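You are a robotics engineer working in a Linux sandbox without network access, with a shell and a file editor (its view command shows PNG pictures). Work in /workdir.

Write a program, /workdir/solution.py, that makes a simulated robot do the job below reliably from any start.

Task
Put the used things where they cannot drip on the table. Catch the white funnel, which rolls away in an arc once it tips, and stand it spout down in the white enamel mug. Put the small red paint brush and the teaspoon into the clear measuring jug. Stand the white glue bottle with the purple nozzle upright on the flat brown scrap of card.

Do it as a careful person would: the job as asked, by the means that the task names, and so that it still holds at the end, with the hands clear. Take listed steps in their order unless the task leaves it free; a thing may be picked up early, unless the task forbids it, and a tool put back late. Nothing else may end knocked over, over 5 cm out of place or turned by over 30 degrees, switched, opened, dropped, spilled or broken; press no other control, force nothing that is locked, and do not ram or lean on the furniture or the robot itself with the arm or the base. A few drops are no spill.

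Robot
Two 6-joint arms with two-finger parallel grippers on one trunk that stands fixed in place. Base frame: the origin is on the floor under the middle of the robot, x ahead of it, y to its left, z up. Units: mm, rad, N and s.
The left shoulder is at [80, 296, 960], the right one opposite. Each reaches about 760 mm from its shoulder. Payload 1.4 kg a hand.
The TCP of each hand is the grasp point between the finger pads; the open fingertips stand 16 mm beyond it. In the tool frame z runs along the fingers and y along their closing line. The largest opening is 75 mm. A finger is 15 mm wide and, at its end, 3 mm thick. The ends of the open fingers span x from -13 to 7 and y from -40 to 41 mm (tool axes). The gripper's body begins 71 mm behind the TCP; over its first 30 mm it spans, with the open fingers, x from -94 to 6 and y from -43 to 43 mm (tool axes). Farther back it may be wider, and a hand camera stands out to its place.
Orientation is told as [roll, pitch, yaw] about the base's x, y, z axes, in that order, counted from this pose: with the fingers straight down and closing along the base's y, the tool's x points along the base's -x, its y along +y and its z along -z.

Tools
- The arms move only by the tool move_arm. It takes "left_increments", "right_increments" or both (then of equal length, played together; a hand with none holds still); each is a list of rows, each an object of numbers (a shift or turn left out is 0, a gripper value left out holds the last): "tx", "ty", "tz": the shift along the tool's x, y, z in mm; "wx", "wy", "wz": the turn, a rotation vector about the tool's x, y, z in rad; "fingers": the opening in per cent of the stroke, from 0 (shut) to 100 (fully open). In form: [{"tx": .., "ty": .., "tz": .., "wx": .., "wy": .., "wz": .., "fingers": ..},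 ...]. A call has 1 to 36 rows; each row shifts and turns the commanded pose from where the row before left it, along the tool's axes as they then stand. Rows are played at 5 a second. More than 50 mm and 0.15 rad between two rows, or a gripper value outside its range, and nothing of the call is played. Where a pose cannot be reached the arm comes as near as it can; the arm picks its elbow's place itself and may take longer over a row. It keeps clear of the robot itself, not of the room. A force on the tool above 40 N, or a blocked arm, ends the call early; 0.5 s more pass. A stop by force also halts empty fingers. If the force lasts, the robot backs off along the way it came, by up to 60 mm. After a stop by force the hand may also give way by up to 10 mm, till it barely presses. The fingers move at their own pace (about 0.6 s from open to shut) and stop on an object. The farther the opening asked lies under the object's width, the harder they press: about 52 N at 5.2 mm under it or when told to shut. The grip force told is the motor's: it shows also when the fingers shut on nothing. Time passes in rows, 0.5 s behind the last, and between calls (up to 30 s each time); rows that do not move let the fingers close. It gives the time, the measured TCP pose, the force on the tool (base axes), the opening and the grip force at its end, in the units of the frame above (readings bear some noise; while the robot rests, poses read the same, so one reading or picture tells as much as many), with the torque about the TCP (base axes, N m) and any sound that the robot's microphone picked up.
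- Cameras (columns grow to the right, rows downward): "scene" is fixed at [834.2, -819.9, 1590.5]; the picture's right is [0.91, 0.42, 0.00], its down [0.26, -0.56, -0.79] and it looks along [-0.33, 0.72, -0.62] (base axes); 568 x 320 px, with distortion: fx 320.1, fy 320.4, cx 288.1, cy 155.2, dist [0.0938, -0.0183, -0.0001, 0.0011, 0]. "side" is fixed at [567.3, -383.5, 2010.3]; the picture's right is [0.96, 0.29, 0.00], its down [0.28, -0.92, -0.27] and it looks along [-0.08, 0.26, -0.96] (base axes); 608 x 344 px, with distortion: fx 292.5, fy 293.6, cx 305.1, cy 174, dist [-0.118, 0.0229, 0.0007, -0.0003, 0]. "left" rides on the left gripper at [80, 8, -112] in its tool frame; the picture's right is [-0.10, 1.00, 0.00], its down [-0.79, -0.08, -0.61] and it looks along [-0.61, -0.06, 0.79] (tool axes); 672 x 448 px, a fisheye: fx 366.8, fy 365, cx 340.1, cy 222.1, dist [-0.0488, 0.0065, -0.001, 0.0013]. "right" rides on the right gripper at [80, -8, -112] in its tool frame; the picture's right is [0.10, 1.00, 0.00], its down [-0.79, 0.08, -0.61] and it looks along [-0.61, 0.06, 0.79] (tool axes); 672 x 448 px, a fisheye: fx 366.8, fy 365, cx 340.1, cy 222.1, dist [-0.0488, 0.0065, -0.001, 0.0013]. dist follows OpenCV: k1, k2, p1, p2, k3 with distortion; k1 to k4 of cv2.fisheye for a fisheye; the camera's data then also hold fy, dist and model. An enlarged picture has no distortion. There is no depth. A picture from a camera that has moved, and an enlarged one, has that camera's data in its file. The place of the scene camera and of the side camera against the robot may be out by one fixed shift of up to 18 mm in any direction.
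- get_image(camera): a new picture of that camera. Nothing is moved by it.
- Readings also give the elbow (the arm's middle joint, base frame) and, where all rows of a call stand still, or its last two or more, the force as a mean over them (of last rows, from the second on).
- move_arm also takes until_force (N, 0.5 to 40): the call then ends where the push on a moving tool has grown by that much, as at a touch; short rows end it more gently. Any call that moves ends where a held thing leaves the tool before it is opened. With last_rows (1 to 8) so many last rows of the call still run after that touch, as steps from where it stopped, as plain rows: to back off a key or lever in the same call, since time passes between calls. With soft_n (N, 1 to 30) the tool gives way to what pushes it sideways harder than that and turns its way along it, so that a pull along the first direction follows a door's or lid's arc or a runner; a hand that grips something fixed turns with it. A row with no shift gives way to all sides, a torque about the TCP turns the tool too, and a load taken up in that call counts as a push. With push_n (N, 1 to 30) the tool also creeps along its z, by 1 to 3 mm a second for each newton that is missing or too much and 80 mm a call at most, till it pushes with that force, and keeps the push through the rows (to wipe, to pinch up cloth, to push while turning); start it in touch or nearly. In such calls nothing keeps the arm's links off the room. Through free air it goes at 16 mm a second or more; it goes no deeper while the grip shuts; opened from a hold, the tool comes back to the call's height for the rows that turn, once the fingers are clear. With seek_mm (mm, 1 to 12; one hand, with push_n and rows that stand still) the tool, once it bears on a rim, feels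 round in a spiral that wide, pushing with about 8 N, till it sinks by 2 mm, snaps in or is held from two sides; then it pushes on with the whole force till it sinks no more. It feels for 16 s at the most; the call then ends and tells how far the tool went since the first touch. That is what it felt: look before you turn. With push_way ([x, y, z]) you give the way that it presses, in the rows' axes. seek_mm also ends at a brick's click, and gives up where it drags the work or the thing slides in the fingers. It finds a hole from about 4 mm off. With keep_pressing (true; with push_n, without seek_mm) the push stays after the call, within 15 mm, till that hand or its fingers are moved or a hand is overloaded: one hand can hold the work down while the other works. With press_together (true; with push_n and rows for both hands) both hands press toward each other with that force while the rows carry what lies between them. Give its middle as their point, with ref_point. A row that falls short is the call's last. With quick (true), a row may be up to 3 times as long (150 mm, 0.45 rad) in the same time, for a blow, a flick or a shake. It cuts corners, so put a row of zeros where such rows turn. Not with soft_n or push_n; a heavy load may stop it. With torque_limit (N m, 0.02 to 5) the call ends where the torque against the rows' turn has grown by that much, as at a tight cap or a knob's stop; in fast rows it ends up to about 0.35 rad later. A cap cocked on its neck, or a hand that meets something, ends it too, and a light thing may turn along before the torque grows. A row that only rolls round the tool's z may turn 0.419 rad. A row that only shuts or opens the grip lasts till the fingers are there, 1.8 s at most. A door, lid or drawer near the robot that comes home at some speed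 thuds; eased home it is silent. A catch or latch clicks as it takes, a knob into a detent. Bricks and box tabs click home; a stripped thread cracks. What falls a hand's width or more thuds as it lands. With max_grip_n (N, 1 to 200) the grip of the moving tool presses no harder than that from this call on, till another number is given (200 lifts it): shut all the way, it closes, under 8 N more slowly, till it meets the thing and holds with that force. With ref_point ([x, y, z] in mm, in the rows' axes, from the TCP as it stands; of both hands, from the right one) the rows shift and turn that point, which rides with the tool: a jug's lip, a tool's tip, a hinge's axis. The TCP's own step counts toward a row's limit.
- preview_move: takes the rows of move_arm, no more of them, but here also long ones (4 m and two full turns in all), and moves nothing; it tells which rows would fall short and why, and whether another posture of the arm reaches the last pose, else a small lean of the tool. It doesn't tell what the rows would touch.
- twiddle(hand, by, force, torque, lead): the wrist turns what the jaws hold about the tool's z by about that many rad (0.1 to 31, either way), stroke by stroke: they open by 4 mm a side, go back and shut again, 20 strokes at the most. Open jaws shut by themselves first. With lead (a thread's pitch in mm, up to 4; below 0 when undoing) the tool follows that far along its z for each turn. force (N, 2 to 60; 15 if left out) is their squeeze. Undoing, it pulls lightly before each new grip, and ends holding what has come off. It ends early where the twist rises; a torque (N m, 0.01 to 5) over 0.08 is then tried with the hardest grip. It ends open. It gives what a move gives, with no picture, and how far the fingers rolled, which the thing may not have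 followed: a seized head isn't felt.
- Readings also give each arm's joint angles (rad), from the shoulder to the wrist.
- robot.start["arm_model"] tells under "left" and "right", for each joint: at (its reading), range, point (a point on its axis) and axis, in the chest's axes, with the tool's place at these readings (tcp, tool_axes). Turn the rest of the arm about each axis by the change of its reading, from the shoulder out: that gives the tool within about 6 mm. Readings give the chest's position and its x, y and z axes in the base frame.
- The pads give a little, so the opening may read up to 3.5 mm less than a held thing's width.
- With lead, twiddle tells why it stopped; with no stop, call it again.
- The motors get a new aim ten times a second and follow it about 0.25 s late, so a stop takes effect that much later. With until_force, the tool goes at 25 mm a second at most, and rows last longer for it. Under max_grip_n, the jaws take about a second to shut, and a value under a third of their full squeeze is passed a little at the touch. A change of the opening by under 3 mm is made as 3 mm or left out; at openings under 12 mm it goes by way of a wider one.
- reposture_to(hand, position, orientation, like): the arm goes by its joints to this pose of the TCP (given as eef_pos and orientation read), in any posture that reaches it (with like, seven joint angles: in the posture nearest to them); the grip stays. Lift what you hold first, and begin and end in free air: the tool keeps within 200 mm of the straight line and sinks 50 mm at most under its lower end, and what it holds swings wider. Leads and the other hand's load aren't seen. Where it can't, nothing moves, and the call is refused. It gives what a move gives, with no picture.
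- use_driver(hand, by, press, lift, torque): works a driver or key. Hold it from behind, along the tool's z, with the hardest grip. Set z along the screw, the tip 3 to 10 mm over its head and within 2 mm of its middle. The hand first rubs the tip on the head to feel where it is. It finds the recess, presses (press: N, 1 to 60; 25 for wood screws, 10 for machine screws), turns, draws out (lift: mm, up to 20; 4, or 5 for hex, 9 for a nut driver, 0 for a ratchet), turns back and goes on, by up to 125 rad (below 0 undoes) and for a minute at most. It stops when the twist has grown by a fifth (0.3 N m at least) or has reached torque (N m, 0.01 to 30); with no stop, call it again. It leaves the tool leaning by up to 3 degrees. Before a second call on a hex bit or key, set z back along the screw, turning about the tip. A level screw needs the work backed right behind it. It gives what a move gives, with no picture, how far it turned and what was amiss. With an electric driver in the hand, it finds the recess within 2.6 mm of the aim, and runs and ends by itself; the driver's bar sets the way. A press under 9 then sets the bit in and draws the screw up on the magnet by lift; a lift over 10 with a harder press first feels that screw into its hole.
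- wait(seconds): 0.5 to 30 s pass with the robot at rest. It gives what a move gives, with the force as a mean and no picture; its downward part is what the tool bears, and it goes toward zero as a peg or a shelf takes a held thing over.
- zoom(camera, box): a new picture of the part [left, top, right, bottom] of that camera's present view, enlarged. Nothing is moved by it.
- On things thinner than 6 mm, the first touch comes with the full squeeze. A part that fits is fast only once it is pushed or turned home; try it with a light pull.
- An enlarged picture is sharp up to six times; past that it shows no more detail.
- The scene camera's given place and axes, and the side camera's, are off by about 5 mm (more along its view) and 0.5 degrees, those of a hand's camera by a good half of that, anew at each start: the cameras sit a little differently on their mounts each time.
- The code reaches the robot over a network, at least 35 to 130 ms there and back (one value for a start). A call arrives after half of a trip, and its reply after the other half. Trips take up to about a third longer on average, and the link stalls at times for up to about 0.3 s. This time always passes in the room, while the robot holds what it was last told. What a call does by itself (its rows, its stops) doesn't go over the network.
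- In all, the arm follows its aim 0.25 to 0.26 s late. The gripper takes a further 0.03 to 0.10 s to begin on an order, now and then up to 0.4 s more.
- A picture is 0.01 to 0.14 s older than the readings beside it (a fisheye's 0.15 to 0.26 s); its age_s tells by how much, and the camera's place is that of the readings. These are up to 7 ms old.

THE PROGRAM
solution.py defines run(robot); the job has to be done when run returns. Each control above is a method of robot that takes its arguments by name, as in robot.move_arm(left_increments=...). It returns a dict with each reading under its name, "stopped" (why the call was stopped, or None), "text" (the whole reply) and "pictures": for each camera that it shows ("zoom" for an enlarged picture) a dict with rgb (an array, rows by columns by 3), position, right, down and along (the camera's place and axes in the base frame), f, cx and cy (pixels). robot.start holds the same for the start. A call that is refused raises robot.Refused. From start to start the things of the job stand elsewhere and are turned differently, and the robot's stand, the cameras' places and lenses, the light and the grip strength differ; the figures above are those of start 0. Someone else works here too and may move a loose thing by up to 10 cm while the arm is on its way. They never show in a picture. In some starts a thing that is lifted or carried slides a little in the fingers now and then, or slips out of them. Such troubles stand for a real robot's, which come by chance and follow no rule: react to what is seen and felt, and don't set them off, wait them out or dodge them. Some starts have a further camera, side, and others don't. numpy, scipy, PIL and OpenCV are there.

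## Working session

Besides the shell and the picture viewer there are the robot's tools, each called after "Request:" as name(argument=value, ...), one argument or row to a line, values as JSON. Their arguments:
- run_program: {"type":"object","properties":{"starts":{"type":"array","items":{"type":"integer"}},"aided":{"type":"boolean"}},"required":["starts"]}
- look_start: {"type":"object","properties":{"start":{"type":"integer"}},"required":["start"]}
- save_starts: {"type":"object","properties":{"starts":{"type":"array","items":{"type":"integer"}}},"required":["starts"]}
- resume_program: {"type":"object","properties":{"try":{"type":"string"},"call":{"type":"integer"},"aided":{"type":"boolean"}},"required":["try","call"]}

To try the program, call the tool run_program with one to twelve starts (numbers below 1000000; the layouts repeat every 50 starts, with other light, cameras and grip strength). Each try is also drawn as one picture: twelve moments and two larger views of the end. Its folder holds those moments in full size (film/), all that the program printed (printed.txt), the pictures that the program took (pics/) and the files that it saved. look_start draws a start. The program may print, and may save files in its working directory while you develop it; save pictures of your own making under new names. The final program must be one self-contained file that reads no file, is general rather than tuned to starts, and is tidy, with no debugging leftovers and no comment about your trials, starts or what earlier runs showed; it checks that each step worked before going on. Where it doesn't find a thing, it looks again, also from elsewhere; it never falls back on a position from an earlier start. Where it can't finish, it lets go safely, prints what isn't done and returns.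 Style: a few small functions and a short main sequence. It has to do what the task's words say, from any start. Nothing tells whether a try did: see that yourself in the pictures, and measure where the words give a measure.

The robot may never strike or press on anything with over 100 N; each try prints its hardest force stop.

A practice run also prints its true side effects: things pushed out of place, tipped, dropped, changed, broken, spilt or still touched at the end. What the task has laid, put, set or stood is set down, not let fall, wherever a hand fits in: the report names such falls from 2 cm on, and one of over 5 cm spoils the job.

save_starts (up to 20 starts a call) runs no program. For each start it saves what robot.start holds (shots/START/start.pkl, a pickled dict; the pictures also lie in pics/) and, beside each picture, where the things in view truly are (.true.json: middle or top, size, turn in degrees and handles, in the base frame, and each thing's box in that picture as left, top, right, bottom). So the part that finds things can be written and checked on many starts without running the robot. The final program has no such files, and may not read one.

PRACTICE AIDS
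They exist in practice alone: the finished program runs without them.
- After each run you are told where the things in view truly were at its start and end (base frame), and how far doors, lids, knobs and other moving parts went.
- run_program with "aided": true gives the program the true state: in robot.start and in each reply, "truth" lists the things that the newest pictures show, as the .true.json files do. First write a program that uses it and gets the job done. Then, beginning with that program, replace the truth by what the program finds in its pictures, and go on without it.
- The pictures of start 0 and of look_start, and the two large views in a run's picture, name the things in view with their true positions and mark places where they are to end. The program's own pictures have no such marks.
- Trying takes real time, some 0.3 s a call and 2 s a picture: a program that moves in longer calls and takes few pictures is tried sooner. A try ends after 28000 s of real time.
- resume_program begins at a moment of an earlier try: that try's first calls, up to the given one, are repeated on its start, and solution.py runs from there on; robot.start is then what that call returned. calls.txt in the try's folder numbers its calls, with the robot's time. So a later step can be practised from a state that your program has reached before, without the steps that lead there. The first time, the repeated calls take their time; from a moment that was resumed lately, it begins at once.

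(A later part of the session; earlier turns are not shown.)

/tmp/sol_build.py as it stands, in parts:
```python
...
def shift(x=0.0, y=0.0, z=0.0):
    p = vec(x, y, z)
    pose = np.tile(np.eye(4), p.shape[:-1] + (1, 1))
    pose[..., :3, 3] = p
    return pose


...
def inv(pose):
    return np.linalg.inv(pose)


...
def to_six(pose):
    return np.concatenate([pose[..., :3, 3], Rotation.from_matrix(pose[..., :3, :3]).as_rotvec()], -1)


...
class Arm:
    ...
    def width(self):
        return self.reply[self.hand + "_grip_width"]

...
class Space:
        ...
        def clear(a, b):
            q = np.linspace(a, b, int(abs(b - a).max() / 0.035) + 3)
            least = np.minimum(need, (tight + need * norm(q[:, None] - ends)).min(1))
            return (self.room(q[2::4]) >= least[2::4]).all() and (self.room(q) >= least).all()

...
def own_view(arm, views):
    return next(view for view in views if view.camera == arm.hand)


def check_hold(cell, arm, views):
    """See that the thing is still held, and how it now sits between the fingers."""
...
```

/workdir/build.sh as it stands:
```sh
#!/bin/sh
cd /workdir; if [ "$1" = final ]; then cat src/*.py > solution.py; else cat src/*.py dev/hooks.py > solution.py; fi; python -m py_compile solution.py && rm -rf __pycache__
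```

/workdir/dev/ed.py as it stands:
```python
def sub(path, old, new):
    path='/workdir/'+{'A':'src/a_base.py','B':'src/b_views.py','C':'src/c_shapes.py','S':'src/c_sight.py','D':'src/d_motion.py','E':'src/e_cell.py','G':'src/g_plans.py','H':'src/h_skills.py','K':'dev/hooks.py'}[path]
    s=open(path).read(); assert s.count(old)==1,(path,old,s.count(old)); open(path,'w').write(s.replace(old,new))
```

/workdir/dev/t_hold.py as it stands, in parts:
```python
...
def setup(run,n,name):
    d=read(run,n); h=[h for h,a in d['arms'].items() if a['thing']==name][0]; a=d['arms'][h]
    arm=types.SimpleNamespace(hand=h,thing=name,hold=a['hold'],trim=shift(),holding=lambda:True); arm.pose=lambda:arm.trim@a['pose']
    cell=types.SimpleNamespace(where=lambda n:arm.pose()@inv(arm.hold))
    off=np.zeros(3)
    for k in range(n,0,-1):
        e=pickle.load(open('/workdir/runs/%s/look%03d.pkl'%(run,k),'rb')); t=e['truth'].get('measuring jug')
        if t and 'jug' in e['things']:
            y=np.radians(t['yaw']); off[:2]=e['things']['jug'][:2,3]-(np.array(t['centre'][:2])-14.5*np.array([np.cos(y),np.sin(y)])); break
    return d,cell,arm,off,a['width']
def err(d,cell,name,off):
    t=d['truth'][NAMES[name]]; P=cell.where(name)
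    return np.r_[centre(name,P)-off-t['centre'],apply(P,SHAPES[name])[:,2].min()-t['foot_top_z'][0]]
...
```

View /tmp/a.png

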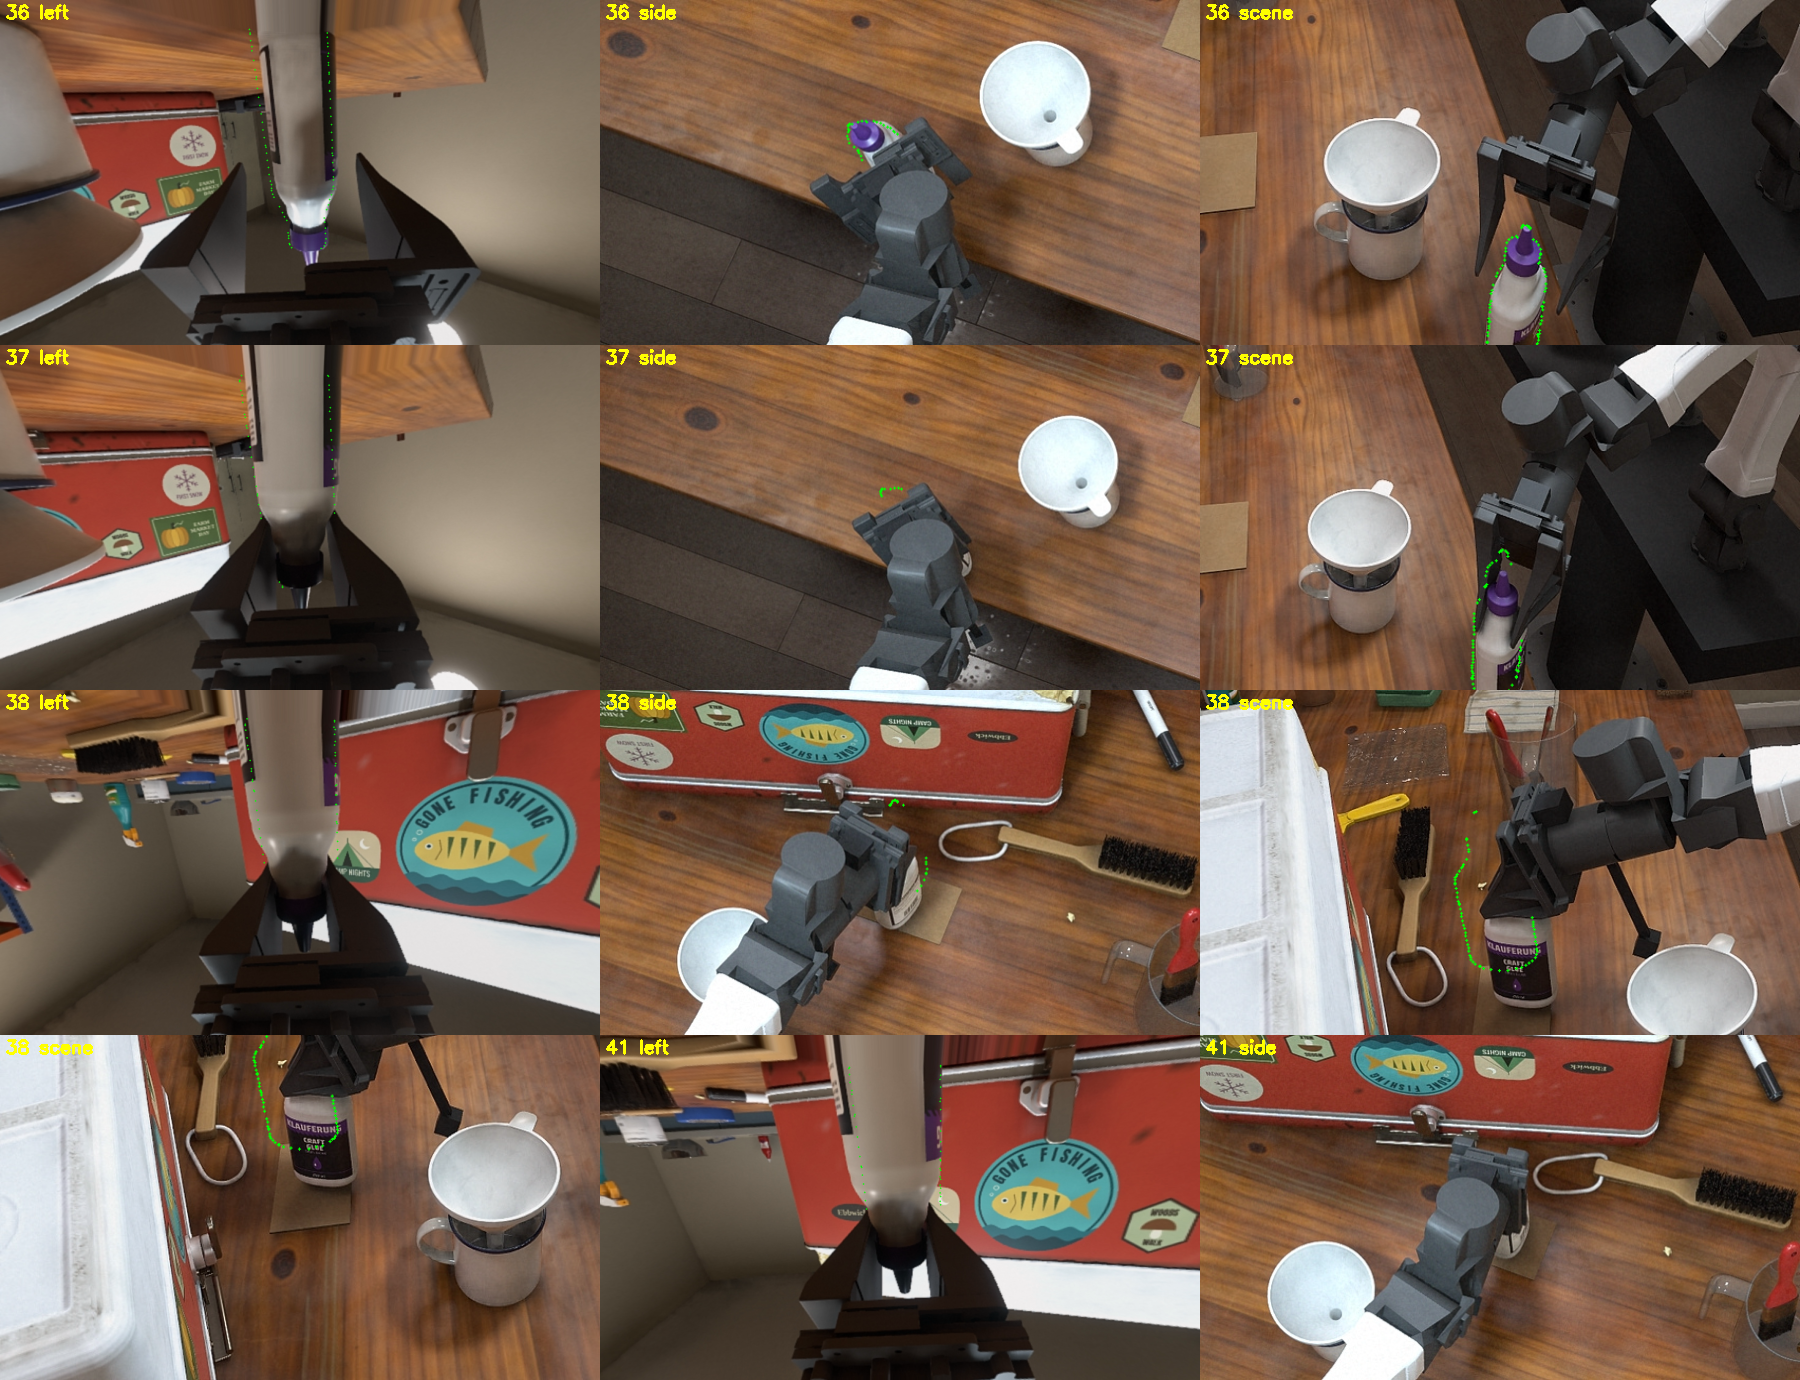

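```bash
cd /workdir; for f in runs/01[6-9]*/log.txt runs/02*/log.txt; do echo -n "$(echo $f | cut -d/ -f2) "; grep -E "TAKE|hold bottle|PICK_UP|TROUBLE" $f | awk '/PICK_UP/{on=($4=="bottle")} on&&/TAKE/{printf " | %s", substr($5,5,4)} on&&/TROUBLE/{printf " !%s", ($0~/left the tool/)?"slip":(($0~/blocked/)?"blk":"o")} on&&/hold/{for(i=1;i<=NF;i++) if($i=="err") z=$(i+3); sub(/\]/,"",z); printf " %d(%d)", $6, z}'; echo; done
```

```text
016_start0 
016_start23 
016_start39 
016_start44 
017_start10  | body !o | body !o | body 41(1) 41(5) 41(5)
017_start20  | body !o | body !o | body !o | body !o | body !o | body 41(3) 41(2) 41(1) !o 41(2) 41(2) | cap' 27(2) 27(8) 27(9)
017_start23  | cap' 28(0) 26(10) 26(6) !o 26(3) 26(1) !o 26(1) 26(2)
017_start24  | body !o | body !o | body !o | body !o | body !o | body !o | body !o | body !o | body !o
017_start29  | cap' !blk 28(1) 28(1) 28(0) !o !o | cap' !o !o !o !o !o !o !o !o !o !o !o !o !o
017_start42 
018_start1  | cap' 28(2) 28(0) 28(1)
018_start10  | body 40(1) 40(1) 40(0)
018_start15  | body 41(0) 41(2) 41(2)
018_start24  | body 40(0) 40(2) 40(1)
018_start29  | body 40(-1) 40(12) 40(15)
018_start3  | body 41(0) 41(1) 41(1)
018_start42  | body 41(-2) 41(0) 41(0)
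018_start8  | cap' 28(0) 28(2) 28(1)
019_start1  | cap' !slip !slip | cap' !o | cap' 28(0) 28(-1) 28(-1) | body 40(-1) 40(0) 40(0)
019_start13  | body 40(-1) 40(-2) 40(-1)
019_start17  | cap' 28(2) !blk 28(1) !o 27(3) !o !o !blk 27(1) !o !blk 27(2) !o !blk 27(1) !blk !blk !blk 27(-1) 27(-1)
019_start22  | body 40(0) 40(2) 40(0)
019_start26  | cap' 28(-3) 28(0) 28(0)
019_start27  | body 40(0) 40(0) 40(1)
019_start31 
019_start36 
019_start41  | cap' 28(0) 28(-1) 28(-2)
019_start45  | cap' !slip | cap' 29(0) 29(0) 29(0)
019_start49 
019_start7 
020_start17  | cap' 28(0) 28(2) 28(0)
020_start26  | cap' 28(-2) 28(-3) 28(-1)
020_start31  | cap' 28(0) 28(0) 28(0)
020_start36  | body 40(-3) 40(1) 40(0)
020_start49  | body 40(0) 40(0) 40(0)
020_start7  | body 40(0) 40(1) 40(0)
021_start11  | body 40(-1) 40(3) 40(3)
021_start12  | body 40(0) 38(1) 38(2)
021_start2  | body 41(2) 40(9) 40(7)
021_start5  | cap' 28(0) 28(0) 28(1) !o 28(-4) 28(-6) | cap' 28(0) 28(2) 28(2) | cap' !o | cap' !o | cap' !o | cap' !o | cap' !o | cap' !o | cap' !o
021_start6  | body 40(0) 40(1) 40(0)
021_start9  | body 40(1) 40(1) 40(2)
022_start104  | body 40(0) 40(2) 40(1)
022_start116  | body 40(0) 40(0) 40(0)
022_start118  | cap' 28(-1) 28(0) 28(0)
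022_start119  | cap' !slip | cap' 29(1) 28(0) 28(2)
022_start121  | body 40(2) 40(0) 40(1)
022_start128  | cap' 28(0) !blk !blk !blk !blk 28(22) 28(19)
025_start114  | body 40(0) 40(1) 40(0)
025_start120  | body 40(-3) 39(1) 39(2)
025_start123  | cap' 29(-2) 29(0) 29(0)
025_start125  | body 40(-1) 40(1) 40(1)
025_start130  | body 41(-1) 41(0) 41(-1)
025_start132  | cap' 28(0) 28(-1) 28(1)
025_start133  | body 40(0) 40(2) 40(2)
025_start134  | cap' !o !o !o !o !o !o !o !o !o !o !o !o !o !o !o !o !o
027_start135  | body 41(2) 40(-1) 40(0)
027_start137  | cap' 29(0) 28(-1) 28(-1)
027_start138  | body 34(19) 26(46) 26(46) !blk 26(20) 26(2)
027_start139  | cap' 28(-1) 28(0) 28(1)
027_start140  | body 40(1) 40(3) 40(2)
027_start184  | cap' !slip | cap' 28(-1) 28(0) 28(1)
```

```bash
cd /workdir/dev; export OMP_NUM_THREADS=1; python - <<'E'
from ed import sub
sub('H', """    own = own_view(arm, views)
    if not own.charted:
        sags""", """    if arm.thing == "bottle" and arm.width() < 37:  # it narrows upward, so the opening tells how far it has slid
        arm.hold = shift(z=max(np.interp(arm.width(), (27, 37), (129, 109)) - arm.hold[2, 3], 0)) @ arm.hold
    own = own_view(arm, views)
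    if not own.charted:
        sags""")
E
sed -i "s/holding=lambda:True)/holding=lambda:True,width=lambda:a['width'])/" t_hold.py
cat > /tmp/t1.py <<'E'
import sys; sys.path.insert(0,'/workdir/dev')
from t_hold import *
F=[]; f0=S.fit
def fit(*a,**k): r=f0(*a,**k); F.append(r.match); return r
S.fit=fit
for run,n in [('027_start138',k) for k in (37,38,39,40,41)]:
    name='bottle'
    d,cell,arm,off,w=setup(run,n,name); e0=err(d,cell,name,off); F.clear(); h0=arm.hold
    S.check_hold(cell,arm,d['views']); e1=err(d,cell,name,off); c=to_six(inv(arm.hold)@h0)
    print(n,'w%.0f'%w,h0[:3,3],e0.round(),e1.round(),'ch',c[[0,2]].round().astype(int),'%.0f'%np.degrees(c[4]),' '.join('%.0f'%(100*x) for x in F),flush=True)
E
python /tmp/t1.py
```

```text
37 w34 [ 0.87 -0.01 79.13] [14.  9. 36. 36.] [9. 8. 5. 6.] ch [31 14] -1 40 34 41 39 40 40 37 42 28 34
38 w27 [ 1.03 -1.55 79.41] [23. -7. 49. 51.] [ 4. -1.  1.  2.] ch [46 15] -1 51 0 42 42 44 43 32 41 31 27
39 w27 [ 1.65 -2.68 79.49] [ 0.  1. 46. 46.] [ 4. -2.  1. -0.] ch [46 16] 0 48 0 43 43 41 42 43 35 29 23
40 w27 [ 2.47 -2.7  79.11] [26. -2. 50. 53.] [2. 1. 3. 5.] ch [46 16] 1 46 0 43 41 41 41 35 41 34 26
41 w27 [ 1.58 -3.14 78.92] [ 1.  4. 22. 23.] [  2.   4. -28. -27.] ch [48 15] -0 25 14 23 10 19 8 25 35 24 24 38 26 29 24
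```

```bash
cd /workdir; ./build.sh; cat src/b_views.py
```

```text
# ---------------------------------------------------------------- views

CELL = 1.5  # mm per pixel of a plan, which is a picture of a level plane: rows along x, columns along y
PLAN_SIZE = (int((AREA[3] - AREA[2]) / CELL), int((AREA[1] - AREA[0]) / CELL))
FAR = 3000.0
LINEAR = ((np.arange(256) / 255) ** 2.2).astype(np.float32)


def plan_to_base(z):
    return np.array([[0, CELL, AREA[0]], [CELL, 0, AREA[2]], [0, 0, z], [0, 0, 1]])


def cells_to_points(rows, columns, z):
    return vec(AREA[0] + rows * CELL, AREA[2] + columns * CELL, z)


def sample(image, u, v):
    return cv2.remap(image, u.astype(np.float32), v.astype(np.float32), cv2.INTER_LINEAR)


def blur(image, sigma):
    return cv2.GaussianBlur(image, (0, 0), sigma)


def disc(size):
    return cv2.getStructuringElement(cv2.MORPH_ELLIPSE, (int(size) | 1, int(size) | 1))


def picture_pose(picture):
    pose = shift(*picture["position"])
    pose[:3, :3] = Rotation.from_matrix(np.array([picture[k] for k in ("right", "down", "along")]).T).as_matrix()
    return pose


def lens_matrix(picture):
    return np.array([[picture["f"], 0, picture["cx"]], [0, picture.get("fy", picture["f"]), picture["cy"]], [0, 0, 1]])


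class View:
    """An undistorted picture, its camera's pose, and for each pixel how far the sight is clear."""

    def __init__(self, picture, camera, pose):
        self.camera, self.pose, self.charted = camera, pose, True
        self.rgb, self.lens = picture["rgb"], lens_matrix(picture)
        self.clear = np.full(self.rgb.shape[:2], FAR, np.float32)
        if picture.get("model") == "fisheye":
            flat = np.array([[360.0, 0, 490], [0, 360, 310], [0, 0, 1]])
            maps = cv2.fisheye.initUndistortRectifyMap(self.lens, np.array(picture["dist"], float), np.eye(3),
                                                       flat, (980, 580), cv2.CV_32FC1)
            self.rgb = cv2.remap(self.rgb, *maps, cv2.INTER_LINEAR, borderMode=cv2.BORDER_REPLICATE)
            self.clear, self.lens = cv2.remap(self.clear, *maps, cv2.INTER_NEAREST), flat

    def matrix(self):
        return self.lens @ inv(self.pose)[:3]

    def project(self, points):
        """Pixels and depths of points."""
        matrix = self.matrix()
        p = points @ matrix[:, :3].T + matrix[:, 3]
        return p[..., :2] / np.maximum(p[..., 2:], 1.0), p[..., 2]

    def hide(self, centres, radii):
        """Mask out what a set of balls covers."""
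        pixels, depths = self.project(centres[:, None] + radii[:, None, None] * BALL)
        cover = np.full_like(self.clear, FAR)
        for k in np.argsort(-depths.min(1)):
            if depths[k].min() > 10 and abs(pixels[k]).max() < 1e4:
                cv2.fillConvexPoly(cover, cv2.convexHull(pixels[k].astype(np.int32)), depths[k].min())
        self.clear = np.minimum(self.clear, cover)

    def shows(self, points):
        pixels, depth = self.project(points)
        return (((pixels > 0) & (pixels < self.clear.shape[::-1])).all(1) & (depth > 30)).any()

    def plan(self, image, z=TABLE):
        """The image as it would lie in the plane at height z."""
        return cv2.warpPerspective(image, self.matrix() @ plan_to_base(z), PLAN_SIZE,
                                   flags=cv2.INTER_LINEAR | cv2.WARP_INVERSE_MAP)

    def weight(self, z=TABLE):
        """How well each cell of that plane is seen: 0 where hidden or seen too flat."""
        x, y, height = self.pose[:3, 3] - [AREA[0], AREA[2], z]
        dx = np.arange(PLAN_SIZE[1], dtype=np.float32)[:, None] * CELL - np.float32(x)
        dy = np.arange(PLAN_SIZE[0], dtype=np.float32) * CELL - np.float32(y)
        steep = height / np.sqrt(dx * dx + dy * dy + height * height)
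        ahead = dx * self.pose[0, 2] + dy * self.pose[1, 2] > height * self.pose[2, 2]
        return (np.clip(3 * steep - 1.1, 0, 1) * ahead * (self.plan(self.clear, z) > 0.99 * FAR)).astype(np.float32)


def spiral(count):
    """Points spread evenly over the unit sphere."""
    z, angle = np.linspace(-1, 1, count), np.arange(count) * 2.39996
    return vec(np.sqrt(1 - z * z) * np.cos(angle), np.sqrt(1 - z * z) * np.sin(angle), z)


BALL = spiral(48)


# ---------------------------------------------------------------- calibration on the wood grain

def wood(view):
    """Where on the table the view shows the colour of its wood."""
    r, g, b = cv2.split(view.rgb.astype(np.float32))
    mask = (r > 45) & (r < 252) & (r - b > 0.17 * r) & (g > 0.42 * r) & (g < 0.88 * r) & (g > 1.06 * b)
    return view.plan(mask.astype(np.float32))


def warmth(view):
    """Log of red minus blue, which glare leaves unchanged."""
    r, _, b = cv2.split(cv2.LUT(view.rgb, LINEAR))
    return view.plan(np.log(np.maximum(r - b, 0.004)))


def band(image, seen, fine, coarse):
    """The detail of an image between two scales, from where it is seen alone."""
    sharp, soft = (blur(image * seen, sigma) / (blur(seen, sigma) + 1e-4) for sigma in (fine, coarse))
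    return sharp - soft


def grain(view):
    """Coarse and fine grain of the bare table as a plan, and where it is seen."""
    seen = cv2.erode((wood(view) > 0.9) * (view.weight() > 0.1).astype(np.float32), disc(3))
    tone, cover = warmth(view), blur(seen, 16) + 1e-4
    bands = [band(tone, seen, *scales) for scales in ((3.3, 13), (1, 4.6))]
    return np.array([np.clip(b / np.sqrt(blur(b * b * seen, 16) / cover + 1e-4), -3, 3) * seen for b in bands]), seen


def grain_map(views):
    """The mean grain of several views, and where any of them sees it."""
    bands, seen = zip(*map(grain, views))
    return sum(bands) / np.maximum(sum(seen), 1), sum(seen) > 0


def table_hits(pose, rays):
    rays = rays @ np.swapaxes(pose[..., :3, :3], -1, -2)
    return pose[..., None, :3, 3] + rays * ((TABLE - pose[..., 2, 3])[..., None] / rays[..., 2])[..., None]


def register(views, chart, doubt, tries=0):
    """Move the pose that the views share, about as far as doubt (mm, rad) allows, till their grain fits the chart."""
    view, (bands, seen) = views[0], grain_map(views)
    rows, columns = np.nonzero(seen)
    if len(rows) < 4000:
        return False
    rays = apply(inv(view.pose), cells_to_points(rows, columns, TABLE))
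    odds = np.maximum(norm(rays), 250) ** -2.0
    pick = RNG.choice(len(rows), 3000, p=odds / odds.sum())
    rays, values, sigma = rays[pick], bands[:, rows[pick], columns[pick]], np.repeat(doubt, 3)

    def lookup(x, layer, count):
        hits = table_hits(view.pose @ from_six(x), rays[:count])
        return sample(chart[layer], (hits[..., 1] - AREA[2]) / CELL, (hits[..., 0] - AREA[0]) / CELL)

    def likeness(x, layer, count):
        found, own = lookup(x, layer, count), values[layer, :count]
        return found @ own / np.sqrt((own @ own) * ((found * found).sum(-1) + 0.1 * count))

    def polish(x, count):
        for layer in (0,) * 6 + (1,) * 8:
            step = np.repeat([0.7, 0.7 / np.median(norm(rays))], 3) * (2 - layer)
            found = lookup(np.vstack([x, x + np.diag(step), x - np.diag(step)]), layer, count)
            slope, error = (found[1:7] - found[7:]) / (2 * step[:, None]), values[layer, :count] - found[0]
            trust = slope * (found[0] != 0) / (1 + error ** 2) * (60 / count)
            x = x + 1.4 * np.linalg.solve(trust @ slope.T + np.diag(sigma ** -2), trust @ error - x / sigma ** 2)
        return x

    starts = np.vstack([np.zeros(6), RNG.normal(size=(tries, 6)) * sigma])
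    starts = np.array([polish(x, 1000) for x in starts[np.argsort(-likeness(starts, 0, 800))[:5]]])
    x = polish(starts[likeness(starts, 1, 3000).argmax()], 3000)
    if likeness(x[None], 1, 3000)[0] < 0.3 or abs(x / sigma).max() > 4:
        return False
    pose = view.pose @ from_six(x)
    for view in views:
        view.pose = pose
    return True


def recharted(pose, old, new):
    """A pose found on a chart drawn from camera pose old, if that camera really stands at new."""
    marks = vec(pose[0, 3] + np.array([0, 100, 0]), pose[1, 3] + np.array([0, 0, 100]), TABLE)
    a, b, c = table_hits(new, apply(inv(old), marks))[:, :2] @ [1, 1j]
    change = ((b - a) - 1j * (c - a)) / 200
    return (shift(a.real, a.imag, TABLE + (pose[2, 3] - TABLE) * abs(change)) @ turn("z", np.angle(change))
            @ shift(*-pose[:3, 3]) @ pose)


def calibrate(arms, views, chart_camera, chart_doubt):
    """Fit joint offsets, camera mounts and the chart camera's pose to registered hand views."""
    sigma = np.array([0.012, 0.017, 0.022, 0.045, 0.045, 0.045, 3, 3, 3, 0.005, 0.005, 0.005] * 2
                     + list(np.repeat(chart_doubt, 3)))

    def unpack(x):
        x = x * sigma
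        for arm, part in zip(arms.values(), (x[:12], x[12:24])):
            arm.offset, arm.mount = part[:6], arm.given_mount @ from_six(part[6:])
        return chart_camera @ from_six(x[24:])

    def misfit(x):
        camera, rows = unpack(x), []
        for view in views:
            arm = arms[view.camera]
            seen = recharted(view.pose, chart_camera, camera) @ inv(arm.mount)
            rows.append(to_six(inv(forward(arm.hand, view.joints + arm.offset)) @ seen) / np.repeat([1.6, 0.005], 3))
        rows = np.ravel(rows)
        return np.r_[rows / (1 + rows ** 2 / 6) ** 0.25, x]

    return unpack(least_squares(misfit, np.zeros(len(sigma)), xtol=1e-3, ftol=1e-4).x)
```

Request:
run_program(
  starts=[143,144,146,147,148,150],
  aided=true,
)

```text
start 143: the program ran to its end; ended at 501 s after 464 calls; force stops 0; side effects: none; picture: runs/028_start143/film.png
truly, at the start (base frame, mm): funnel middle [509.0, 56.0, 942.0], turned 37.0 degrees; enamel mug middle [599.0, 295.0, 920.0], turned -123.0 degrees; paint brush middle [486.0, -394.0, 887.0], turned 38.0 degrees; measuring jug middle [671.0, -333.0, 952.0], turned -94.0 degrees; teaspoon middle [494.0, -59.0, 887.0], turned 0.0 degrees; glue bottle middle [474.0, 344.0, 967.0], turned -15.0 degrees; scrap card middle [729.0, 90.0, 881.0], turned -90.0 degrees; sanding block middle [480.0, -650.0, 895.0], turned -90.0 degrees
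truly, at the end (base frame, mm): funnel middle [616.0, 303.0, 946.0], turned -37.0 degrees; enamel mug middle [599.0, 295.0, 920.0], turned -124.0 degrees; paint brush middle [705.0, -316.0, 969.0], turned -179.0 degrees; measuring jug middle [671.0, -333.0, 952.0], turned -94.0 degrees; teaspoon middle [676.0, -326.0, 946.0], turned -176.0 degrees; glue bottle middle [732.0, 92.0, 970.0], turned -25.0 degrees; scrap card middle [729.0, 90.0, 881.0], turned -90.0 degrees
truly, parts that move: cooler latch turns from 0 (shut) to 90 (open) degrees: -0 at the start, -0 to -0 on the way, -0 at the end; tool case clasp turns from 0 (shut) to 75 (open) degrees: 0 at the start, 0 to 0 on the way, 0 at the end; plain end carrying handle turns from 0 (shut) to 168 (open) degrees: -0 at the start, -0 to -0 on the way, -0 at the end; tool case lid turns from 0 (shut) to 105 (open) degrees: -0 at the start, -0 to -0 on the way, -0 at the end; cooler lid turns from 0 (shut) to 100 (open) degrees: -0 at the start, -0 to -0 on the way, -0 at the end; drain end carrying handle turns from 0 (shut) to 168 (open) degrees: -0 at the start, -0 to -0 on the way, -0 at the end

start 144: the program ran to its end; ended at 447 s after 389 calls; force stops 0; side effects: none; picture: runs/028_start144/film.png
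truly, at the start (base frame, mm): funnel middle [569.0, -155.0, 942.0], turned -1.0 degrees; enamel mug middle [621.0, 258.0, 920.0], turned -178.0 degrees; paint brush middle [412.0, -384.0, 887.0], turned -99.0 degrees; measuring jug middle [529.0, -444.0, 952.0], turned 91.0 degrees; teaspoon middle [408.0, -163.0, 887.0], turned 71.0 degrees; glue bottle middle [433.0, 141.0, 967.0], turned 15.0 degrees; scrap card middle [729.0, 40.0, 881.0], turned -90.0 degrees; sanding block middle [480.0, -700.0, 895.0], turned -90.0 degrees
truly, at the end (base frame, mm): funnel middle [644.0, 241.0, 946.0], turned -53.0 degrees; enamel mug middle [621.0, 258.0, 920.0], turned -178.0 degrees; paint brush middle [566.0, -462.0, 971.0], turned 178.0 degrees; measuring jug middle [529.0, -444.0, 952.0], turned 91.0 degrees; teaspoon middle [542.0, -470.0, 945.0], turned 156.0 degrees; glue bottle middle [732.0, 52.0, 970.0], turned -19.0 degrees; scrap card middle [729.0, 40.0, 881.0], turned -90.0 degrees
truly, parts that move: cooler latch turns from 0 (shut) to 90 (open) degrees: -0 at the start, -0 to -0 on the way, -0 at the end; tool case clasp turns from 0 (shut) to 75 (open) degrees: 0 at the start, 0 to 0 on the way, 0 at the end; tool case lid turns from 0 (shut) to 105 (open) degrees: -0 at the start, -0 to -0 on the way, -0 at the end; plain end carrying handle turns from 0 (shut) to 168 (open) degrees: -0 at the start, -0 to -0 on the way, -0 at the end; cooler lid turns from 0 (shut) to 100 (open) degrees: -0 at the start, -0 to -0 on the way, -0 at the end; drain end carrying handle turns from 0 (shut) to 168 (open) degrees: -0 at the start, -0 to -0 on the way, -0 at the end

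start 146: the program ran to its end; ended at 530 s after 455 calls; force stops 0; side effects: none; picture: runs/028_start146/film.png
truly, at the start (base frame, mm): funnel middle [553.0, -18.0, 942.0], turned -97.0 degrees; enamel mug middle [478.0, 292.0, 920.0], turned 101.0 degrees; paint brush middle [453.0, -351.0, 887.0], turned -93.0 degrees; measuring jug middle [646.0, -238.0, 952.0], turned 79.0 degrees; teaspoon middle [437.0, -193.0, 887.0], turned 11.0 degrees; glue bottle middle [464.0, 444.0, 967.0], turned 38.0 degrees; scrap card middle [729.0, 140.0, 881.0], turned -90.0 degrees; sanding block middle [480.0, -600.0, 895.0], turned -90.0 degrees
truly, at the end (base frame, mm): funnel middle [486.0, 280.0, 946.0], turned 47.0 degrees; enamel mug middle [478.0, 292.0, 920.0], turned 101.0 degrees; paint brush middle [681.0, -254.0, 971.0], turned 178.0 degrees; measuring jug middle [646.0, -238.0, 952.0], turned 79.0 degrees; teaspoon middle [649.0, -244.0, 941.0], turned -125.0 degrees; glue bottle middle [728.0, 135.0, 970.0], turned -12.0 degrees; scrap card middle [729.0, 140.0, 881.0], turned -90.0 degrees; sanding block middle [480.0, -600.0, 895.0], turned -90.0 degrees
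truly, parts that move: cooler latch turns from 0 (shut) to 90 (open) degrees: -0 at the start, -0 to -0 on the way, -0 at the end; tool case clasp turns from 0 (shut) to 75 (open) degrees: 0 at the start, 0 to 0 on the way, 0 at the end; plain end carrying handle turns from 0 (shut) to 168 (open) degrees: -0 at the start, -0 to -0 on the way, -0 at the end; cooler lid turns from 0 (shut) to 100 (open) degrees: -0 at the start, -0 to -0 on the way, -0 at the end; tool case lid turns from 0 (shut) to 105 (open) degrees: -0 at the start, -0 to -0 on the way, -0 at the end; drain end carrying handle turns from 0 (shut) to 168 (open) degrees: -0 at the start, -0 to -0 on the way, -0 at the end

start 147: the program ran to its end; ended at 593 s after 514 calls; force stops 0; side effects: none; picture: runs/028_start147/film.png
truly, at the start (base frame, mm): funnel middle [593.0, 1.0, 942.0], turned -78.0 degrees; enamel mug middle [626.0, 390.0, 920.0], turned -117.0 degrees; paint brush middle [407.0, -388.0, 887.0], turned 96.0 degrees; measuring jug middle [680.0, -279.0, 952.0], turned 148.0 degrees; teaspoon middle [433.0, -132.0, 887.0], turned -152.0 degrees; glue bottle middle [465.0, 239.0, 967.0], turned 2.0 degrees; scrap card middle [729.0, 140.0, 881.0], turned -90.0 degrees; sanding block middle [480.0, -600.0, 895.0], turned -90.0 degrees
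truly, at the end (base frame, mm): funnel middle [625.0, 412.0, 946.0], turned 129.0 degrees; enamel mug middle [626.0, 390.0, 920.0], turned -117.0 degrees; paint brush middle [729.0, -286.0, 971.0], turned -180.0 degrees; measuring jug middle [679.0, -278.0, 952.0], turned 147.0 degrees; teaspoon middle [697.0, -291.0, 946.0], turned -175.0 degrees; glue bottle middle [734.0, 139.0, 970.0], turned -23.0 degrees; scrap card middle [730.0, 140.0, 881.0], turned -90.0 degrees; sanding block middle [480.0, -600.0, 895.0], turned -90.0 degrees
truly, parts that move: cooler latch turns from 0 (shut) to 90 (open) degrees: -0 at the start, -0 to -0 on the way, -0 at the end; tool case clasp turns from 0 (shut) to 75 (open) degrees: 0 at the start, 0 to 0 on the way, 0 at the end; plain end carrying handle turns from 0 (shut) to 168 (open) degrees: -0 at the start, -0 to -0 on the way, -0 at the end; cooler lid turns from 0 (shut) to 100 (open) degrees: -0 at the start, -0 to -0 on the way, -0 at the end; tool case lid turns from 0 (shut) to 105 (open) degrees: -0 at the start, -0 to -0 on the way, -0 at the end; drain end carrying handle turns from 0 (shut) to 168 (open) degrees: -0 at the start, -0 to -0 on the way, -0 at the end
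spoon: the spoon has moved
bottle: the left arm stopped: stopped in row 7 (left hand): the held thing left the tool; the commanded pose is now the measured one

start 148: the program ran to its end; ended at 649 s after 532 calls; force stops 0; side effects: none; picture: runs/028_start148/film.png
truly, at the start (base frame, mm): funnel middle [491.0, 127.0, 942.0], turned -146.0 degrees; enamel mug middle [596.0, 289.0, 920.0], turned 179.0 degrees; paint brush middle [407.0, -257.0, 887.0], turned 160.0 degrees; measuring jug middle [618.0, -276.0, 952.0], turned -140.0 degrees; teaspoon middle [420.0, -140.0, 887.0], turned -141.0 degrees; glue bottle middle [484.0, 316.0, 967.0], turned 170.0 degrees; scrap card middle [679.0, 90.0, 881.0], turned -90.0 degrees; sanding block middle [430.0, -650.0, 895.0], turned -90.0 degrees
truly, at the end (base frame, mm): funnel middle [601.0, 297.0, 946.0], turned 131.0 degrees; enamel mug middle [596.0, 289.0, 920.0], turned 179.0 degrees; paint brush middle [658.0, -264.0, 968.0], turned -176.0 degrees; measuring jug middle [618.0, -276.0, 952.0], turned -140.0 degrees; teaspoon middle [630.0, -283.0, 938.0], turned 169.0 degrees; glue bottle middle [681.0, 93.0, 970.0], turned 163.0 degrees; scrap card middle [679.0, 90.0, 881.0], turned -90.0 degrees; sanding block middle [430.0, -650.0, 895.0], turned -90.0 degrees
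truly, parts that move: cooler latch turns from 0 (shut) to 90 (open) degrees: -0 at the start, -0 to -0 on the way, -0 at the end; tool case clasp turns from 0 (shut) to 75 (open) degrees: 0 at the start, 0 to 0 on the way, 0 at the end; tool case lid turns from 0 (shut) to 105 (open) degrees: -0 at the start, -0 to -0 on the way, -0 at the end; plain end carrying handle turns from 0 (shut) to 168 (open) degrees: -0 at the start, -0 to -0 on the way, -0 at the end; cooler lid turns from 0 (shut) to 100 (open) degrees: -0 at the start, -0 to -0 on the way, -0 at the end; drain end carrying handle turns from 0 (shut) to 168 (open) degrees: -0 at the start, -0 to -0 on the way, -0 at the end
spoon: the right arm stopped: stopped in row 5 (right hand): the held thing left the tool; the commanded pose is now the measured one

start 150: the program ran to its end; ended at 564 s after 479 calls; force stops 0; side effects: none; picture: runs/028_start150/film.png
truly, at the start (base frame, mm): funnel middle [595.0, -95.0, 942.0], turned -54.0 degrees; enamel mug middle [624.0, 219.0, 920.0], turned 32.0 degrees; paint brush middle [488.0, -423.0, 887.0], turned 99.0 degrees; measuring jug middle [689.0, -387.0, 952.0], turned -26.0 degrees; teaspoon middle [414.0, -131.0, 887.0], turned 118.0 degrees; glue bottle middle [436.0, 322.0, 967.0], turned -177.0 degrees; scrap card middle [729.0, 40.0, 881.0], turned -90.0 degrees; sanding block middle [480.0, -700.0, 895.0], turned -90.0 degrees
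truly, at the end (base frame, mm): funnel middle [619.0, 217.0, 946.0], turned 33.0 degrees; enamel mug middle [624.0, 219.0, 920.0], turned 32.0 degrees; paint brush middle [690.0, -373.0, 964.0], turned -158.0 degrees; measuring jug middle [689.0, -389.0, 952.0], turned -28.0 degrees; teaspoon middle [664.0, -393.0, 950.0], turned -159.0 degrees; glue bottle middle [726.0, 47.0, 970.0], turned 159.0 degrees; scrap card middle [729.0, 40.0, 881.0], turned -90.0 degrees
truly, parts that move: cooler latch turns from 0 (shut) to 90 (open) degrees: -0 at the start, -0 to -0 on the way, -0 at the end; tool case clasp turns from 0 (shut) to 75 (open) degrees: 0 at the start, 0 to 0 on the way, 0 at the end; tool case lid turns from 0 (shut) to 105 (open) degrees: -0 at the start, -0 to -0 on the way, -0 at the end; plain end carrying handle turns from 0 (shut) to 168 (open) degrees: -0 at the start, -0 to -0 on the way, -0 at the end; cooler lid turns from 0 (shut) to 100 (open) degrees: -0 at the start, -0 to -0 on the way, -0 at the end; drain end carrying handle turns from 0 (shut) to 168 (open) degrees: -0 at the start, -0 to -0 on the way, -0 at the end
brush: the right arm stopped: stopped in row 8 (right hand): the held thing left the tool; the commanded pose is now the measured one
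```

```bash
cd /workdir; for s in 147 150; do echo == $s; grep -E "TROUBLE|IN_PLACE|SOUND|PICK_UP|SET_DOWN|HAND_OVER|UNSEEN|survey|TAKE" runs/028_start$s/log.txt | cut -c1-150; done; grep -B12 -A3 "TROUBLE in send" runs/028_start147/log.txt | cut -c1-170; grep -B8 -A3 "TROUBLE in send" runs/028_start150/log.txt | cut -c1-170
```

```text
== 147
  84   80 survey dumped 1 26 uncharted 0
  84  269 PICK_UP funnel
  84  280 TAKE ('right', 'by_spout', None)
 151  314 HAND_OVER
 151  318 TAKE ('left', 'by_rim', 'mug')
 202  360 SET_DOWN ('left', 'by_rim', 'mug')
 228  377 IN_PLACE funnel True best 0.53 err [1.5 -4.0 0.0] true tilt 180 yaw 129.0 low 4 est tilt 2
 231  396 PICK_UP brush
 231  400 TAKE ('right', 'by_handle', 'jug')
 283  433 SET_DOWN ('right', 'by_handle', 'jug')
 307  450 IN_PLACE brush True best 0.55 err [3.2 -1.0 -0.3] true tilt 78 yaw 178.0 low 3 est tilt 10
 311  473 PICK_UP spoon
 311  489 TAKE ('right', 'by_handle', None)
 341  511 !! TROUBLE in take : the spoon has moved
 360  527 PICK_UP spoon
 360  535 TAKE ('right', 'by_handle', None)
 404  569 SET_DOWN ('right', 'by_handle', None)
 427  590 PICK_UP spoon
 427  595 TAKE ('right', 'by_handle', 'jug')
 475  628 SET_DOWN ('right', 'by_handle', 'jug')
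 502  654 IN_PLACE spoon True best 0.44 err [15.6 5.3 -0.5] true tilt 64 yaw -175.0 low 0 est tilt 22
 513  663 PICK_UP bottle
 513  667 TAKE ('left', 'by_body', 'card')
 541  679 !! TROUBLE in send : the left arm stopped: stopped in row 7 (left hand): the held thing left the tool; the commanded pose is now the measure
 559  695 SET_DOWN ('left', 'by_body', 'card')
 592  712 IN_PLACE bottle True best 0.56 err [0.0 -1.0 -2.5] true tilt 0 yaw -23.0 low 3 est tilt 0
== 150
  80   79 survey dumped 1 22 uncharted 0
  80  258 PICK_UP funnel
  80  268 TAKE ('right', 'by_spout', None)
 146  305 HAND_OVER
 146  309 TAKE ('left', 'by_rim', 'mug')
 194  348 SET_DOWN ('left', 'by_rim', 'mug')
 216  365 IN_PLACE funnel True best 0.60 err [5.9 -3.3 1.1] true tilt 180 yaw 33.0 low 4 est tilt 0
 220  373 PICK_UP brush
 220  378 TAKE ('right', 'by_handle', 'jug')
 256  402 !! TROUBLE in send : the right arm stopped: stopped in row 8 (right hand): the held thing left the tool; the commanded pose is now the measu
 333  450 survey dumped 16 22 uncharted 0
 333  463 PICK_UP brush
 333  471 TAKE ('right', 'by_handle', None)
 393  522 SET_DOWN ('right', 'by_handle', 'jug')
 415  534 IN_PLACE brush True best 0.55 err [2.0 -2.1 3.6] true tilt 62 yaw -157.0 low 2 est tilt 28
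 418  541 PICK_UP spoon
 418  547 TAKE ('right', 'by_handle', 'jug')
 463  576 SET_DOWN ('right', 'by_handle', 'jug')
 486  603 IN_PLACE spoon True best 0.37 err [18.7 -2.1 -21.1] true tilt 92 yaw -159.0 low -1 est tilt 44
 496  611 PICK_UP bottle
 496  619 TAKE ('left', 'by_body', 'card')
 538  644 SET_DOWN ('left', 'by_body', 'card')
 563  659 IN_PLACE bottle True best 0.60 err [3.7 -3.9 -2.5] true tilt 0 yaw 159.0 low 3 est tilt 0
 520  668     fingers l 75 75.00
 520  668     route 1
 526  672   look 34 take sight 4 l -- r [-2.1 0.6 2.1]
 526  672    locate bottle 0.64  moved 1.1 err [1.2 -2.3 0.5] true tilt 0 yaw 2.0 low 0
 526  672    displ left 0.50 0.47 [4.7 2.3 1.5]
 530  673     reach l [-1.4 -1.2 -0.0] gap 1.9 bias [0.3 0.4 -0.3 -0.6 -0.3 -0.0]
 532  676   look 35 take sight 4 l -- r [-1.3 0.5 1.2]
 532  676    locate bottle 0.64  moved 1.1 err [0.5 -1.4 0.5] true tilt 0 yaw 2.0 low 0
 532  676    displ left 0.46 0.44 [0.8 1.0 -0.9]
 535  677     reach l [-1.1 0.6 -1.3] gap 1.8 bias [0.2 0.7 -0.9 -0.1 -0.2 0.4]
 536  677     reach l [-0.2 1.1 -1.0] gap 1.5 bias [0.4 0.8 -0.9 -0.0 -0.4 0.3]
 538  677     fingers l 0 40.30
 541  679 !! TROUBLE in send : the left arm stopped: stopped in row 7 (left hand): the held thing left the tool; the commanded pose is now the measured one
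 541  679 DELIVER bottle
 542  679     fingers l 0 26.30
 542  679 CARRY bottle
 244  390     fingers r 0 23.80
 248  392     reach r [0.5 0.5 -1.2] gap 1.4 bias [-0.0 -0.5 -0.8 0.4 0.1 -0.2]
 250  395   look 15 deliver pick_up 4 l [-2.8 0.7 4.1] r [9.1 -0.8 0.2]
 250  396    hold brush w 23.80 m 0.70 0.69 change [0.2 -1.0 0.3] [0.3 -0.2 1.2] err [-1.2 -4.0 -1.0] true tilt 0 yaw 97.0 low 51 est tilt 90
 250  396 CARRY brush
 250  396 CHOOSE brush
 250  400  plan brush right by_handle jug 27.22 tool z [0.1 -0.2 -1.0] [1.0 0.1 -0.1] down [687 -386 894] [0.2 0.0 1.0]
 250  400     route 2
 256  402 !! TROUBLE in send : the right arm stopped: stopped in row 8 (right hand): the held thing left the tool; the commanded pose is now the measured one
 256  402 DELIVER brush
 257  403     fingers r 0 0.00
 257  403 LET_GO
```

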